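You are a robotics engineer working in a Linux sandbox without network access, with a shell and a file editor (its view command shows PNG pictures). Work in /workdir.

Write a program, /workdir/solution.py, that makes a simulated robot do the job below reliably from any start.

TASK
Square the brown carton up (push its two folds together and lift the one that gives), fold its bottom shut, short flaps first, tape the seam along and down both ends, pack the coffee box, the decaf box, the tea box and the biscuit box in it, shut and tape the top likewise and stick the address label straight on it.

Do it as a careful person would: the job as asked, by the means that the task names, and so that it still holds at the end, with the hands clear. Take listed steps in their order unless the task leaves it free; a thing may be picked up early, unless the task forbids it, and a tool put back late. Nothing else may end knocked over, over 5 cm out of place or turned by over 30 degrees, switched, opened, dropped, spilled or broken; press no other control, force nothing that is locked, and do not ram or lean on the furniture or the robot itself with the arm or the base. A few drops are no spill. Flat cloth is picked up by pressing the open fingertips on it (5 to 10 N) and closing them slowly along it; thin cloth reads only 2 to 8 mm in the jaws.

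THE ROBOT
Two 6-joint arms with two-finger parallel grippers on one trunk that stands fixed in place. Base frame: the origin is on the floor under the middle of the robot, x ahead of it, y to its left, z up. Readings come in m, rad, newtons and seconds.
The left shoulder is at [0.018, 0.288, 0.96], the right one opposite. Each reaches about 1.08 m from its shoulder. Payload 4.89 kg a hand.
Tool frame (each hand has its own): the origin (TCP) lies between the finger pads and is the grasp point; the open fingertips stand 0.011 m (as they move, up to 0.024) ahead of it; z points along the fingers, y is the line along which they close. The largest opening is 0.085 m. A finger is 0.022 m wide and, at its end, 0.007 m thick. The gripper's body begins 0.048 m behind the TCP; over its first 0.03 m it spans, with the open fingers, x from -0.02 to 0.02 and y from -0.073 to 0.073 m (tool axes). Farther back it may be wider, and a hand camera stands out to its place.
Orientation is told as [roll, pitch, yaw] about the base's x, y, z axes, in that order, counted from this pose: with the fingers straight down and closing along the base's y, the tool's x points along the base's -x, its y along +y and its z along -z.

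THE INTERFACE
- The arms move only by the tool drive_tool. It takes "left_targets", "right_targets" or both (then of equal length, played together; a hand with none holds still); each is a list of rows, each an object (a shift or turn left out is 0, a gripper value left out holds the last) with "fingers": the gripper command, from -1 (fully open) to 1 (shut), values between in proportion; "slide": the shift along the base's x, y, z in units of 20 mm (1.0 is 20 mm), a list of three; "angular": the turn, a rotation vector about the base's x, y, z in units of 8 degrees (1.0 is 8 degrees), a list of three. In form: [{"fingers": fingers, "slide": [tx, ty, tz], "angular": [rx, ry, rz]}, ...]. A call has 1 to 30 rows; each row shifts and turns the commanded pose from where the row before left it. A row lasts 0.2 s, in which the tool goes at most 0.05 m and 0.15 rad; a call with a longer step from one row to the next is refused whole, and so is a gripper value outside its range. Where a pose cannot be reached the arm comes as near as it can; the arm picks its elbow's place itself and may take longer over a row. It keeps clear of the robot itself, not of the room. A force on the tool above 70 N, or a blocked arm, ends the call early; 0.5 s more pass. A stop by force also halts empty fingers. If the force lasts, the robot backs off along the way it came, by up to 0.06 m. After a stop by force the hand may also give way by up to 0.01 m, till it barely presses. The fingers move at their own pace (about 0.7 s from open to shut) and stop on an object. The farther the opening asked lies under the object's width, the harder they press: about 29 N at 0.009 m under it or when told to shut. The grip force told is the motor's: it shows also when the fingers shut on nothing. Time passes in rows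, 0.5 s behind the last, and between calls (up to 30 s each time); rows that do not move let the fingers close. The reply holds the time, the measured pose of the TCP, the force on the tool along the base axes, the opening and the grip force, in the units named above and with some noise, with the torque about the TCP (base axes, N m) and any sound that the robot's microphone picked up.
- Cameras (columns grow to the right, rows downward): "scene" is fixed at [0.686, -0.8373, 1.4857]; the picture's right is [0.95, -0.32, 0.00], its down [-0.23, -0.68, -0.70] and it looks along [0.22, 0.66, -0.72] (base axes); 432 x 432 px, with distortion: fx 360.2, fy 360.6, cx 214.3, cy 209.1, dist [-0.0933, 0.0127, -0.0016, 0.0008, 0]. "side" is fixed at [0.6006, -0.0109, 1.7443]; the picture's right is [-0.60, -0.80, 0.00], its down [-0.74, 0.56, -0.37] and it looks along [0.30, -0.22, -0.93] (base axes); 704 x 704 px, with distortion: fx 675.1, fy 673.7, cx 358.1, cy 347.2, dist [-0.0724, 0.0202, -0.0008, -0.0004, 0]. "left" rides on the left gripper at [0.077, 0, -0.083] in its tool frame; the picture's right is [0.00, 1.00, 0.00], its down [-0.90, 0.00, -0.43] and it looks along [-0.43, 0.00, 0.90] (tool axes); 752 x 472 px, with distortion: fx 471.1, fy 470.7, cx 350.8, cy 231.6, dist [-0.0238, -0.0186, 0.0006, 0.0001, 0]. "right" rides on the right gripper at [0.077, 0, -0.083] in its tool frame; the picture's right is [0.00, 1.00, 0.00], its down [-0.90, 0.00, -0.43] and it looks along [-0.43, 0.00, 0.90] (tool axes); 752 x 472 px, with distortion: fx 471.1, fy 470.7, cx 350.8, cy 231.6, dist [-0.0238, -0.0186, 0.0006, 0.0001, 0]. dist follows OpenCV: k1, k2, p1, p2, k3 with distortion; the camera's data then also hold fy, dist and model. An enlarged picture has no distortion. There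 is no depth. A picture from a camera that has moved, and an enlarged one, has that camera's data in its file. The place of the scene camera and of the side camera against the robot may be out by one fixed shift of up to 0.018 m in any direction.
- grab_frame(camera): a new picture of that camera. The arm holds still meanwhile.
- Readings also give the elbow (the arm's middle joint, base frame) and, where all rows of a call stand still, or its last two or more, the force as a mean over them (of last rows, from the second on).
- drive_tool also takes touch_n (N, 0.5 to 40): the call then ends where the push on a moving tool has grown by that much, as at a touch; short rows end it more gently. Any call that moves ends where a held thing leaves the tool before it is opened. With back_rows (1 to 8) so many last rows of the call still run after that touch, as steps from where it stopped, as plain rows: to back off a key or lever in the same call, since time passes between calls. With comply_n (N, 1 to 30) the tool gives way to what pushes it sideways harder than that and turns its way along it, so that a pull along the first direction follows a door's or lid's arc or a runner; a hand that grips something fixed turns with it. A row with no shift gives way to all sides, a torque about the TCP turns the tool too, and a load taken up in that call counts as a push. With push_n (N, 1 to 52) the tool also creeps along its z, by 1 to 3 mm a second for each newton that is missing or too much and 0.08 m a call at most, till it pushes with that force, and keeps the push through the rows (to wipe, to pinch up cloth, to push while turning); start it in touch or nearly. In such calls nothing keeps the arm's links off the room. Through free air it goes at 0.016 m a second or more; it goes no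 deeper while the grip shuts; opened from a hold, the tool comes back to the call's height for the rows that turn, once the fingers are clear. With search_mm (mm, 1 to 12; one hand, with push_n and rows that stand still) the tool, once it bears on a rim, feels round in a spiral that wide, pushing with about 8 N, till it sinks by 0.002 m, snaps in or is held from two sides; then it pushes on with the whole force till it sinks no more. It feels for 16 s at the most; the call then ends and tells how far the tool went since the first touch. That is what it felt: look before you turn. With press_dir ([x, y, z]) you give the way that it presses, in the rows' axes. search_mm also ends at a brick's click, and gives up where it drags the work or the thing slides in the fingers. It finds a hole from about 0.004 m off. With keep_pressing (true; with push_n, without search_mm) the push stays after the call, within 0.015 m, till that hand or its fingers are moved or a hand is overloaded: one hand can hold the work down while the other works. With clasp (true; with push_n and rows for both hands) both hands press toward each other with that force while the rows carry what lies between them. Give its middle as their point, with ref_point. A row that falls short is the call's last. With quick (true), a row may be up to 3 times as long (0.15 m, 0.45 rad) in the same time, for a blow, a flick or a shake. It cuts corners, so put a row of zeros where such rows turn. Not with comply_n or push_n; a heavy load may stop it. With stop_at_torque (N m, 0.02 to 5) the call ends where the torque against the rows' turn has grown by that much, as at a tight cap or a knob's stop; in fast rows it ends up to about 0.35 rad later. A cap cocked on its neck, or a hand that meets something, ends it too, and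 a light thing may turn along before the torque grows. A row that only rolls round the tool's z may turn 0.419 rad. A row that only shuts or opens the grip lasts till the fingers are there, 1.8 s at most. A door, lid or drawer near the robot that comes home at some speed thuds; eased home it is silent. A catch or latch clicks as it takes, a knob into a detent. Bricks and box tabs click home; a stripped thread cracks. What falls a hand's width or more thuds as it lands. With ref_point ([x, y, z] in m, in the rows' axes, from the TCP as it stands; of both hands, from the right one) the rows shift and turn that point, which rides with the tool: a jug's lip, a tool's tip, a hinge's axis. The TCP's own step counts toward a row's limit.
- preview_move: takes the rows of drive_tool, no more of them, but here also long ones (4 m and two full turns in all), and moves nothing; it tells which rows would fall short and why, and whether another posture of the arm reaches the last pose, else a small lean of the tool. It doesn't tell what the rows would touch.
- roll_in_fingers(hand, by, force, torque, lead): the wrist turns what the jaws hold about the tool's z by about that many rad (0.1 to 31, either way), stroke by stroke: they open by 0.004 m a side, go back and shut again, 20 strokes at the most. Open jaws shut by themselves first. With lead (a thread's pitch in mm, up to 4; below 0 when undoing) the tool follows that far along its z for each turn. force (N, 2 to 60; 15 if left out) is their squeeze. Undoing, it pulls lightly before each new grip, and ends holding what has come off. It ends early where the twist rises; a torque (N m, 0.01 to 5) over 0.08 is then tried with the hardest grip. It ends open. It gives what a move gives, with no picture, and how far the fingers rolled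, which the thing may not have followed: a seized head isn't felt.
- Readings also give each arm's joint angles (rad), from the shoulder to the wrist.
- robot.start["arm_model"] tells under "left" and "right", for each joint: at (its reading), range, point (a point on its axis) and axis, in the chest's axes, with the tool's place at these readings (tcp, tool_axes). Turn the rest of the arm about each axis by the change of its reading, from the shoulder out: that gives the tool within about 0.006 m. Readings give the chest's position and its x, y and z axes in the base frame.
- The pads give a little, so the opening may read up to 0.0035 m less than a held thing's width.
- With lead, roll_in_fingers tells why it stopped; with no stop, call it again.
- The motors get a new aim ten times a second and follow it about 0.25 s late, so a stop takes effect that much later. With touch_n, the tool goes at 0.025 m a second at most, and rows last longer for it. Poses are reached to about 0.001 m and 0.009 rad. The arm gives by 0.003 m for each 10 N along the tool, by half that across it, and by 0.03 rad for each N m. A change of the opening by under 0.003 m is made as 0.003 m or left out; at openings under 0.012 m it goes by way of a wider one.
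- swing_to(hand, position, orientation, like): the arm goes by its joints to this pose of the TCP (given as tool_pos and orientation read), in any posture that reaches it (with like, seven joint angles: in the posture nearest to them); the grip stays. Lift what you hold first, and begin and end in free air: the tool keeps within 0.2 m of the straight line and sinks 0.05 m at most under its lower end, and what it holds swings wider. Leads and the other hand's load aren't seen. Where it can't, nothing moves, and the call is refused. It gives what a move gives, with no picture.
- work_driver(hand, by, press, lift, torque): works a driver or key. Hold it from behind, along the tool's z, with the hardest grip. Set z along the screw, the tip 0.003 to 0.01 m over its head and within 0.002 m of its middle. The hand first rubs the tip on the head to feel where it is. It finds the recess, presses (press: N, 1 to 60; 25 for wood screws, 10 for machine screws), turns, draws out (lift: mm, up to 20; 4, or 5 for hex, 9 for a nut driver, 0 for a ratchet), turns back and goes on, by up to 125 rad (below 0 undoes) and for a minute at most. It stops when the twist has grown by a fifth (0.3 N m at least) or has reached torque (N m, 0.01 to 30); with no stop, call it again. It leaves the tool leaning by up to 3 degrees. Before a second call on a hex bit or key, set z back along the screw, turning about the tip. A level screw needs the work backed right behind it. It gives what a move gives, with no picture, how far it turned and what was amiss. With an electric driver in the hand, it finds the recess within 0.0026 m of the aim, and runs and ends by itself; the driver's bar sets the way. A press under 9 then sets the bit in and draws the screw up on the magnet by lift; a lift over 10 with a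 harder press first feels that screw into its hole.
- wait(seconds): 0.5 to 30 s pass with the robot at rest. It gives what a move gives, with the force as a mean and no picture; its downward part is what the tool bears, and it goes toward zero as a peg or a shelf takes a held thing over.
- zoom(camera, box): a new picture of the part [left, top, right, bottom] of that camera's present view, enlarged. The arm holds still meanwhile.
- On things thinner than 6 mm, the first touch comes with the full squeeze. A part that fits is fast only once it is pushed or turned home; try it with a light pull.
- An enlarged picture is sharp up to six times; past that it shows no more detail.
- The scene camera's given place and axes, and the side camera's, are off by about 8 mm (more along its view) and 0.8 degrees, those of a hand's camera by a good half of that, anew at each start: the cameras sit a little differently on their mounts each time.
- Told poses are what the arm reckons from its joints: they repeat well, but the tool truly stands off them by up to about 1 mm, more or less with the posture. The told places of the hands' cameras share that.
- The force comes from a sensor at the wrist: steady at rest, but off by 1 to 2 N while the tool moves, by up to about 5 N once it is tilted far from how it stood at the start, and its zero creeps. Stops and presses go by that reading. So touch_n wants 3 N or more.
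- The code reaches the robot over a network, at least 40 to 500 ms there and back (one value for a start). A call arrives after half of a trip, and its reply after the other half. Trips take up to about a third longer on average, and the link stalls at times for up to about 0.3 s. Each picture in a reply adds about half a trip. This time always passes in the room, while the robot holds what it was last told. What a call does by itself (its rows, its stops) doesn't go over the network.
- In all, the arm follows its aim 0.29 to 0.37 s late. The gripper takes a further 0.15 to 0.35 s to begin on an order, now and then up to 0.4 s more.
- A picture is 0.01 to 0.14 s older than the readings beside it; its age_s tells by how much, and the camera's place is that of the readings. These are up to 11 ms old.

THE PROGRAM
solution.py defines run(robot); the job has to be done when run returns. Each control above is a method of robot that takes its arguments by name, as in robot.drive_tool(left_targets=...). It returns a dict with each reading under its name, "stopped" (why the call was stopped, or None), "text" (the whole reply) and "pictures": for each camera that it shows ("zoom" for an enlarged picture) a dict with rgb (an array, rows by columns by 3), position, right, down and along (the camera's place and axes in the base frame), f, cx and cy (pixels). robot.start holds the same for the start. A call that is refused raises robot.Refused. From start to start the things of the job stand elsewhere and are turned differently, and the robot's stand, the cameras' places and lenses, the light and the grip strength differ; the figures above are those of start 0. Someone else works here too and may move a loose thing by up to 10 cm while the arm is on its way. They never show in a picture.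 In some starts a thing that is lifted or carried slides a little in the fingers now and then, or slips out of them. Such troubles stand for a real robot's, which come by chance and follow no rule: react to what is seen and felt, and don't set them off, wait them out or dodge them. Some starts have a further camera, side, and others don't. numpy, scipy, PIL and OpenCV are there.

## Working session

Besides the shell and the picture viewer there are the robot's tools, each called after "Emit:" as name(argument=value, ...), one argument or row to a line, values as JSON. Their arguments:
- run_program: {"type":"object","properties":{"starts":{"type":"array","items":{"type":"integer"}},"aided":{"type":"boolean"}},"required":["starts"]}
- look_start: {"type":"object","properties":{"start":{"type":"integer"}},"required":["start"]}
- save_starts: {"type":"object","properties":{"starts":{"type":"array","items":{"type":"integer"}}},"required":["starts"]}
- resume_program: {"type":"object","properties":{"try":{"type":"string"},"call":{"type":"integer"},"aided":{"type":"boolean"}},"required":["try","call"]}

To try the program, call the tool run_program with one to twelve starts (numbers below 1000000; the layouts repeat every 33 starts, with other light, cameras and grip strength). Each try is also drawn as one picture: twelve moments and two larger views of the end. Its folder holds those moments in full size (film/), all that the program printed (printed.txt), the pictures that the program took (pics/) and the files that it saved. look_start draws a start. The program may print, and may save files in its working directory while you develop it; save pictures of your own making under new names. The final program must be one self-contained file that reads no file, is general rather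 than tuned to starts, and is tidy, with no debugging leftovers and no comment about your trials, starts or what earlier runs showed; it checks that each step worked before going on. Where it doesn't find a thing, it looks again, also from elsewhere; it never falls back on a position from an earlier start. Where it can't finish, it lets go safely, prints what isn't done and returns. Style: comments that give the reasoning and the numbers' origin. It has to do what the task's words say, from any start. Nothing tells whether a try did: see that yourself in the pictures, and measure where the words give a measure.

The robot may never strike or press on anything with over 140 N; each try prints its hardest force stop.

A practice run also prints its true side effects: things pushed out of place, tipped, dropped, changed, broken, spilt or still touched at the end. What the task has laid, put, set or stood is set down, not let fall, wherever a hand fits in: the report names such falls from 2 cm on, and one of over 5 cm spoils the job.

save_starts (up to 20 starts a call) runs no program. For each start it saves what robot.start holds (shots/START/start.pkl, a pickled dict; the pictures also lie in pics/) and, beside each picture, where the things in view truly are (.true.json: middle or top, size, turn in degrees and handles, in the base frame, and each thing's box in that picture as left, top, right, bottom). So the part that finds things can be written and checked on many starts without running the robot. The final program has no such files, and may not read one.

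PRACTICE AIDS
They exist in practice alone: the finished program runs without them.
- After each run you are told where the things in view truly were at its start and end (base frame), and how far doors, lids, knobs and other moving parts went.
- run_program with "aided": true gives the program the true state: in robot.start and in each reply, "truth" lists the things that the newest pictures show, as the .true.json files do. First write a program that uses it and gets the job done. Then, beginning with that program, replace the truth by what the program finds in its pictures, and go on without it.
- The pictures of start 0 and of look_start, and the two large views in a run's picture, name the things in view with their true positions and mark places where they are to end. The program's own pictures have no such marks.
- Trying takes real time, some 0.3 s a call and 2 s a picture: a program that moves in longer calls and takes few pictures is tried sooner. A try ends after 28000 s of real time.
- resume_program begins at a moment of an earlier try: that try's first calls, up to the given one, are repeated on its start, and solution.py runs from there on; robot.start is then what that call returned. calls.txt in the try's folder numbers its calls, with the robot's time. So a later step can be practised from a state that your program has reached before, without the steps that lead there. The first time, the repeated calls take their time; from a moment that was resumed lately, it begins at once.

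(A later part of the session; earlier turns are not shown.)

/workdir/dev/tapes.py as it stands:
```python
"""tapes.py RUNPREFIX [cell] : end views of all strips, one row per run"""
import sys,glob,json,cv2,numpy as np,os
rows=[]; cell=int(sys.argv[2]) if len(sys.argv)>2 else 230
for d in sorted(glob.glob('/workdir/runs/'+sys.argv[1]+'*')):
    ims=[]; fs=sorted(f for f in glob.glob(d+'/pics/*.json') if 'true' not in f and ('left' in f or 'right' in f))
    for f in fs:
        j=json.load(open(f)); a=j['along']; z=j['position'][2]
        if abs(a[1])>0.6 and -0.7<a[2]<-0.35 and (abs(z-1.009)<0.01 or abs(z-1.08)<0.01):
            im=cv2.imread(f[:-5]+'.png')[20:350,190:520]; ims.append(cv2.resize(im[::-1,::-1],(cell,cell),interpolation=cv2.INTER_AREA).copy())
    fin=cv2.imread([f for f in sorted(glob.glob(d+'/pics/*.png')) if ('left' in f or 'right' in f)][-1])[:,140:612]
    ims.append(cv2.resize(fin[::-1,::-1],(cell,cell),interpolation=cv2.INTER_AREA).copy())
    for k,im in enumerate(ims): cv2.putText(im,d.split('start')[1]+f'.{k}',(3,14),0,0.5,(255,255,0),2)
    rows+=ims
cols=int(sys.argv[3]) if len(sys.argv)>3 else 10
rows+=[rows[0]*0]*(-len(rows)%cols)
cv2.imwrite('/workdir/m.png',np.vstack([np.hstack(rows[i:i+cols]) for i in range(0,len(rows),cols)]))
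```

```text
truly, parts that move: brown carton back wall turns from 90 (shut) to 0 (open) degrees: 178 at the start, 82.7 to 178 on the way, 90.9 at the end; brown carton back top flap turns from 90 (shut) to 0 (open) degrees: 0 at the start, 0 to 90.3 on the way, 90.1 at the end; brown carton back bottom flap turns from 90 (shut) to 0 (open) degrees: 0 at the start, -0.4 to 90.3 on the way, 89.9 at the end; brown carton front top flap turns from 90 (shut) to 0 (open) degrees: 0 at the start, 0 to 90.3 on the way, 90.1 at the end; brown carton left wall turns from 90 (shut) to 0 (open) degrees: 2 at the start, 2 to 97.3 on the way, 89.1 at the end; brown carton front bottom flap turns from 90 (shut) to 0 (open) degrees: 0 at the start, 0 to 90.3 on the way, 89.9 at the end; brown carton left top flap turns from 90 (shut) to 0 (open) degrees: 0 at the start, 0 to 90 on the way, 89.8 at the end; brown carton left bottom flap turns from 90 (shut) to 0 (open) degrees: 0 at the start, 0 to 126.3 on the way, 89.7 at the end
All steps are done.

start 456: the program ran to its end; ended at 991 s after 369 calls; force stops 0; side effects: none; picture: runs/075_start456/film.png
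truly, at the start (base frame, m): brown carton middle [0.728, -0.142, 0.742], turned -78.0 degrees; coffee box middle [0.676, 0.096, 0.761], turned -75.0 degrees; brown carton inside top [0.684, -0.151, 0.818], turned -78.0 degrees; decaf box middle [0.608, 0.236, 0.761], turned -109.0 degrees; tea box middle [0.788, 0.196, 0.76], turned -33.0 degrees; biscuit box middle [0.683, 0.328, 0.759], turned 179.0 degrees; address label middle [0.928, 0.121, 0.815], turned -88.0 degrees; brown carton left bottom flap middle [0.638, -0.125, 0.748], turned to 0.0 degrees (shut 90.0, open 0.0); brown carton front bottom flap middle [0.641, -0.16, 0.742], turned to 0.0 degrees (shut 90.0, open 0.0); brown carton back bottom flap middle [0.671, -0.307, 0.751], turned to 0.0 degrees (shut 90.0, open 0.0); label feeder middle [0.931, 0.121, 0.777], turned -88.0 degrees; brown carton left wall middle [0.721, -0.108, 0.748], turned to 2.0 degrees (shut 90.0, open 0.0); brown carton back wall middle [0.758, -0.289, 0.751], turned to 178.0 degrees (shut 90.0, open 0.0); brown carton left top flap middle [0.804, -0.091, 0.748], turned to 0.0 degrees (shut 90.0, open 0.0); brown carton front top flap middle [0.815, -0.124, 0.742], turned to 0.0 degrees (shut 90.0, open 0.0); brown carton back top flap middle [0.845, -0.271, 0.751], turned to 0.0 degrees (shut 90.0, open 0.0)
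truly, at the end (base frame, m): brown carton middle [0.701, -0.088, 0.793], turned -71.0 degrees; coffee box middle [0.611, -0.071, 0.768], turned 110.0 degrees; brown carton inside top [0.628, -0.114, 0.748], turned -71.0 degrees; decaf box middle [0.646, -0.168, 0.768], turned 110.0 degrees; tea box middle [0.612, -0.071, 0.809], turned 110.0 degrees; biscuit box middle [0.645, -0.164, 0.808], turned 110.0 degrees; address label middle [0.594, -0.131, 0.845], turned -161.0 degrees; brown carton right top flap middle [0.652, -0.185, 0.839], turned to 89.8 degrees (shut 90.0, open 0.0); brown carton back top flap middle [0.592, -0.129, 0.843], turned to 90.1 degrees (shut 90.0, open 0.0); brown carton right wall middle [0.665, -0.221, 0.792], turned to 89.1 degrees (shut 90.0, open 0.0)
truly, parts that move: brown carton left bottom flap turns from 90 (shut) to 0 (open) degrees: 0 at the start, 0 to 126.7 on the way, 89.7 at the end; brown carton front bottom flap turns from 90 (shut) to 0 (open) degrees: 0 at the start, 0 to 90.3 on the way, 89.9 at the end; brown carton back bottom flap turns from 90 (shut) to 0 (open) degrees: 0 at the start, -0.5 to 90.3 on the way, 89.9 at the end; brown carton left wall turns from 90 (shut) to 0 (open) degrees: 2 at the start, 2 to 98.1 on the way, 89.1 at the end; brown carton back wall turns from 90 (shut) to 0 (open) degrees: 178 at the start, 81.9 to 178 on the way, 90.9 at the end; brown carton left top flap turns from 90 (shut) to 0 (open) degrees: 0 at the start, 0 to 90 on the way, 89.8 at the end; brown carton front top flap turns from 90 (shut) to 0 (open) degrees: 0 at the start, -0.7 to 90.3 on the way, 90.1 at the end; brown carton back top flap turns from 90 (shut) to 0 (open) degrees: 0 at the start, 0 to 90.3 on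 the way, 90.1 at the end
All steps are done.

start 459: the program ran to its end; ended at 1021 s after 387 calls; force stops 0; side effects: none; picture: runs/075_start459/film.png
truly, at the start (base frame, m): brown carton middle [0.747, -0.149, 0.742], turned -93.0 degrees; coffee box middle [0.591, 0.032, 0.761], turned -3.0 degrees; brown carton inside top [0.702, -0.147, 0.818], turned -93.0 degrees; decaf box middle [0.634, 0.266, 0.761], turned -28.0 degrees; tea box middle [0.714, 0.084, 0.76], turned -52.0 degrees; biscuit box middle [0.754, 0.231, 0.759], turned -113.0 degrees; address label middle [0.89, 0.166, 0.815], turned -76.0 degrees; brown carton back bottom flap middle [0.651, -0.294, 0.751], turned to 0.0 degrees (shut 90.0, open 0.0); brown carton front bottom flap middle [0.658, -0.145, 0.742], turned to 0.0 degrees (shut 90.0, open 0.0); brown carton left bottom flap middle [0.664, -0.11, 0.748], turned to 0.0 degrees (shut 90.0, open 0.0); brown carton back wall middle [0.74, -0.299, 0.751], turned to 178.0 degrees (shut 90.0, open 0.0); brown carton left wall middle [0.749, -0.114, 0.748], turned to 2.0 degrees (shut 90.0, open 0.0); brown carton back top flap middle [0.828, -0.303, 0.751], turned to 0.0 degrees (shut 90.0, open 0.0); brown carton left top flap middle [0.833, -0.118, 0.748], turned to 0.0 degrees (shut 90.0, open 0.0); brown carton front top flap middle [0.836, -0.153, 0.742], turned to 0.0 degrees (shut 90.0, open 0.0)
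truly, at the end (base frame, m): brown carton middle [0.702, -0.108, 0.792], turned -71.0 degrees; coffee box middle [0.615, -0.09, 0.768], turned 109.0 degrees; brown carton inside top [0.63, -0.134, 0.748], turned -71.0 degrees; decaf box middle [0.648, -0.183, 0.768], turned -70.0 degrees; tea box middle [0.616, -0.091, 0.809], turned 109.0 degrees; biscuit box middle [0.647, -0.182, 0.808], turned 109.0 degrees; address label middle [0.594, -0.151, 0.845], turned -161.0 degrees; brown carton right top flap middle [0.654, -0.204, 0.839], turned to 89.8 degrees (shut 90.0, open 0.0); brown carton back top flap middle [0.594, -0.148, 0.843], turned to 90.1 degrees (shut 90.0, open 0.0); brown carton right wall middle [0.667, -0.24, 0.792], turned to 89.0 degrees (shut 90.0, open 0.0); brown carton back wall middle [0.558, -0.161, 0.793], turned to 91.0 degrees (shut 90.0, open 0.0)
truly, parts that move: brown carton back bottom flap turns from 90 (shut) to 0 (open) degrees: 0 at the start, -0.6 to 90.3 on the way, 90 at the end; brown carton front bottom flap turns from 90 (shut) to 0 (open) degrees: 0 at the start, 0 to 90.3 on the way, 90 at the end; brown carton left bottom flap turns from 90 (shut) to 0 (open) degrees: 0 at the start, 0 to 127.1 on the way, 89.7 at the end; brown carton back wall turns from 90 (shut) to 0 (open) degrees: 178 at the start, 68.4 to 178 on the way, 91 at the end; brown carton left wall turns from 90 (shut) to 0 (open) degrees: 2 at the start, 2 to 111.6 on the way, 89 at the end; brown carton back top flap turns from 90 (shut) to 0 (open) degrees: 0 at the start, 0 to 90.3 on the way, 90.1 at the end; brown carton left top flap turns from 90 (shut) to 0 (open) degrees: 0 at the start, 0 to 90 on the way, 89.8 at the end; brown carton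 front top flap turns from 90 (shut) to 0 (open) degrees: 0 at the start, -0.5 to 90.3 on the way, 90.1 at the end
All steps are done.
```

```bash
cd /workdir; cmp solution.py final_v10.py && cmp solution.py runs/075_start459/solution.py && echo same; python3 dev/tapes.py 075 165 10
```

```text
same
```

View /workdir/m.png

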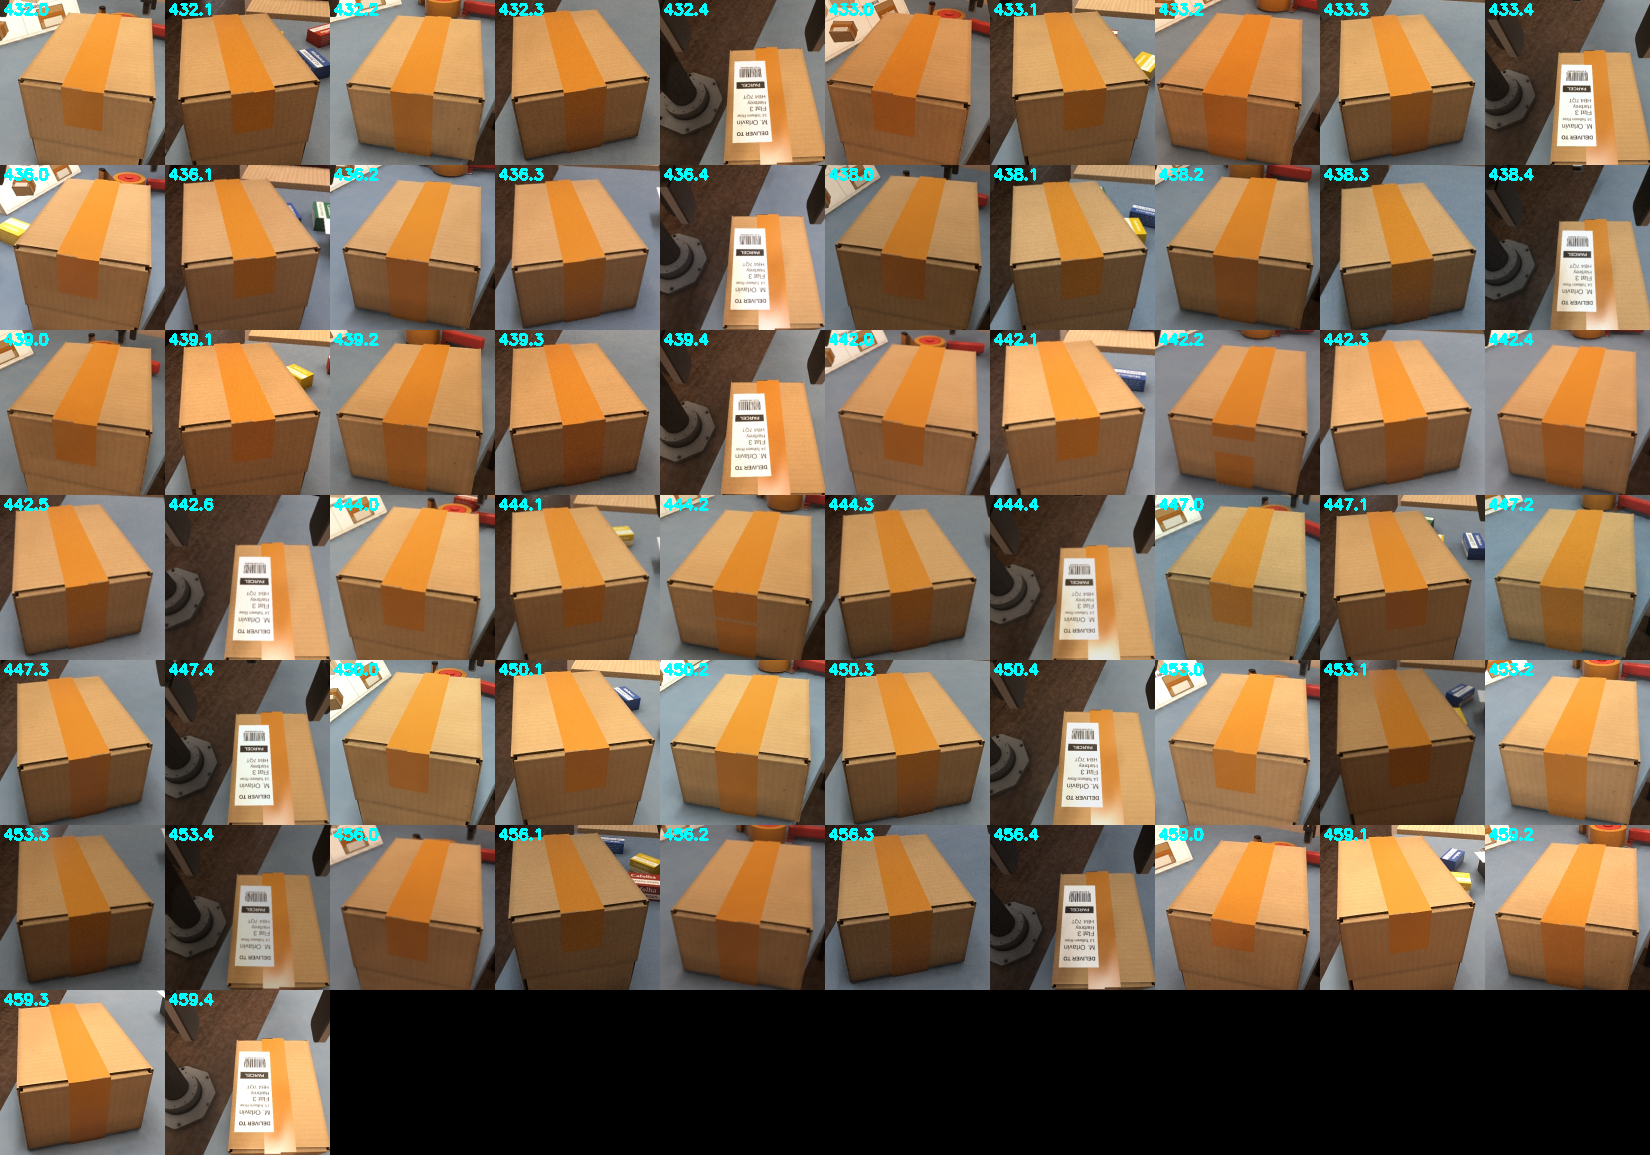

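View /workdir/runs/075_start436/film.png

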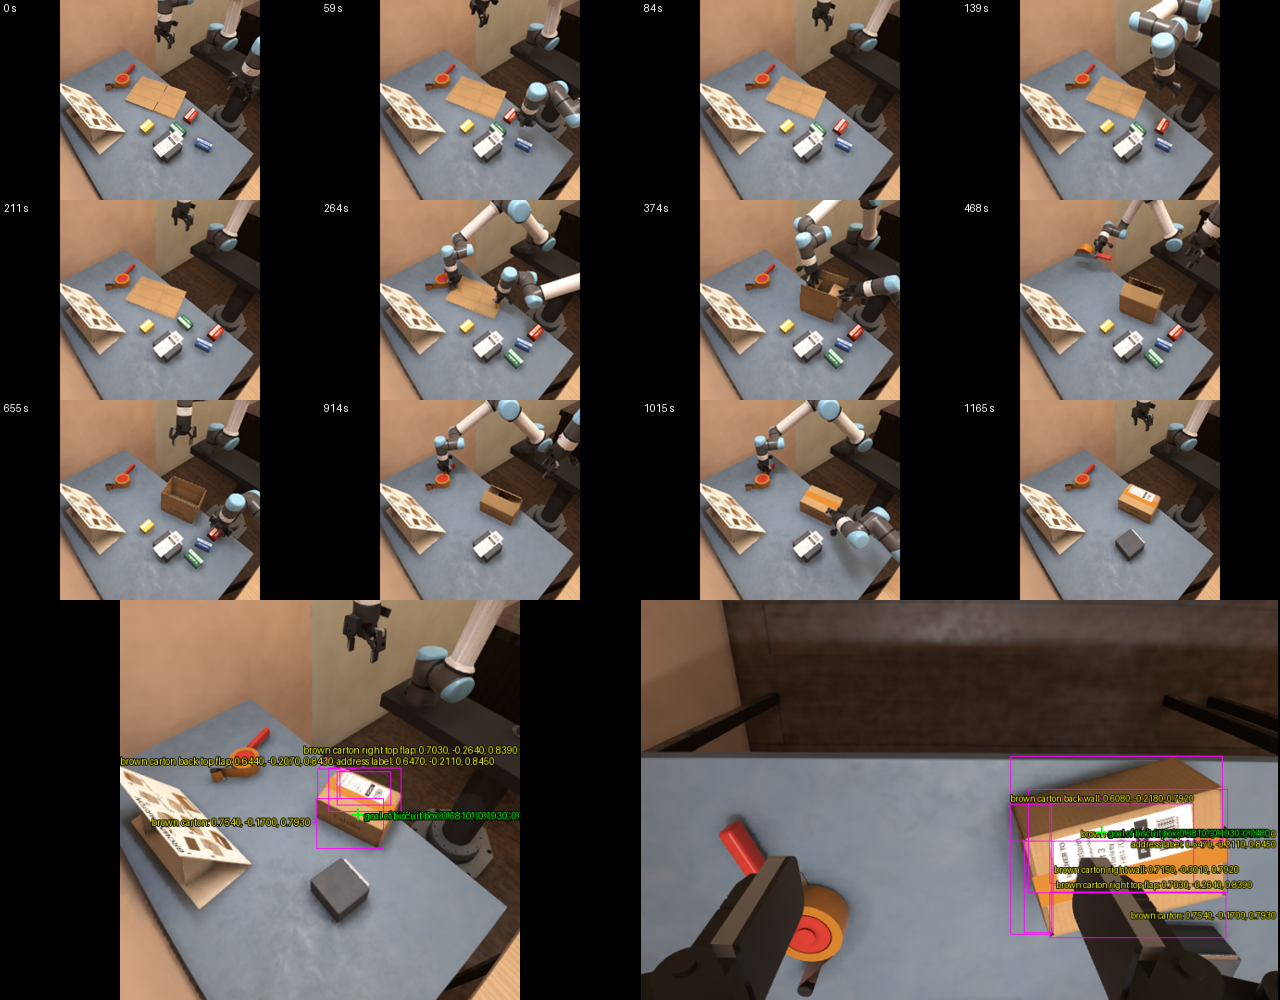

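```bash
cd /workdir && md5sum solution.py final_v10.py runs/075_*/solution.py && python3 -m py_compile solution.py && echo compiled && wc -l solution.py && grep -nE "open\(|pickle|truth|imread|imwrite|np\.load|np\.save" solution.py | head
```

```text
8c3ec34d0f9caf995ae28b9803d5def3  solution.py
8c3ec34d0f9caf995ae28b9803d5def3  final_v10.py
8c3ec34d0f9caf995ae28b9803d5def3  runs/075_start432/solution.py
8c3ec34d0f9caf995ae28b9803d5def3  runs/075_start433/solution.py
8c3ec34d0f9caf995ae28b9803d5def3  runs/075_start436/solution.py
8c3ec34d0f9caf995ae28b9803d5def3  runs/075_start438/solution.py
8c3ec34d0f9caf995ae28b9803d5def3  runs/075_start439/solution.py
8c3ec34d0f9caf995ae28b9803d5def3  runs/075_start442/solution.py
8c3ec34d0f9caf995ae28b9803d5def3  runs/075_start444/solution.py
8c3ec34d0f9caf995ae28b9803d5def3  runs/075_start447/solution.py
8c3ec34d0f9caf995ae28b9803d5def3  runs/075_start450/solution.py
8c3ec34d0f9caf995ae28b9803d5def3  runs/075_start453/solution.py
8c3ec34d0f9caf995ae28b9803d5def3  runs/075_start456/solution.py
8c3ec34d0f9caf995ae28b9803d5def3  runs/075_start459/solution.py
compiled
2068 solution.py
```

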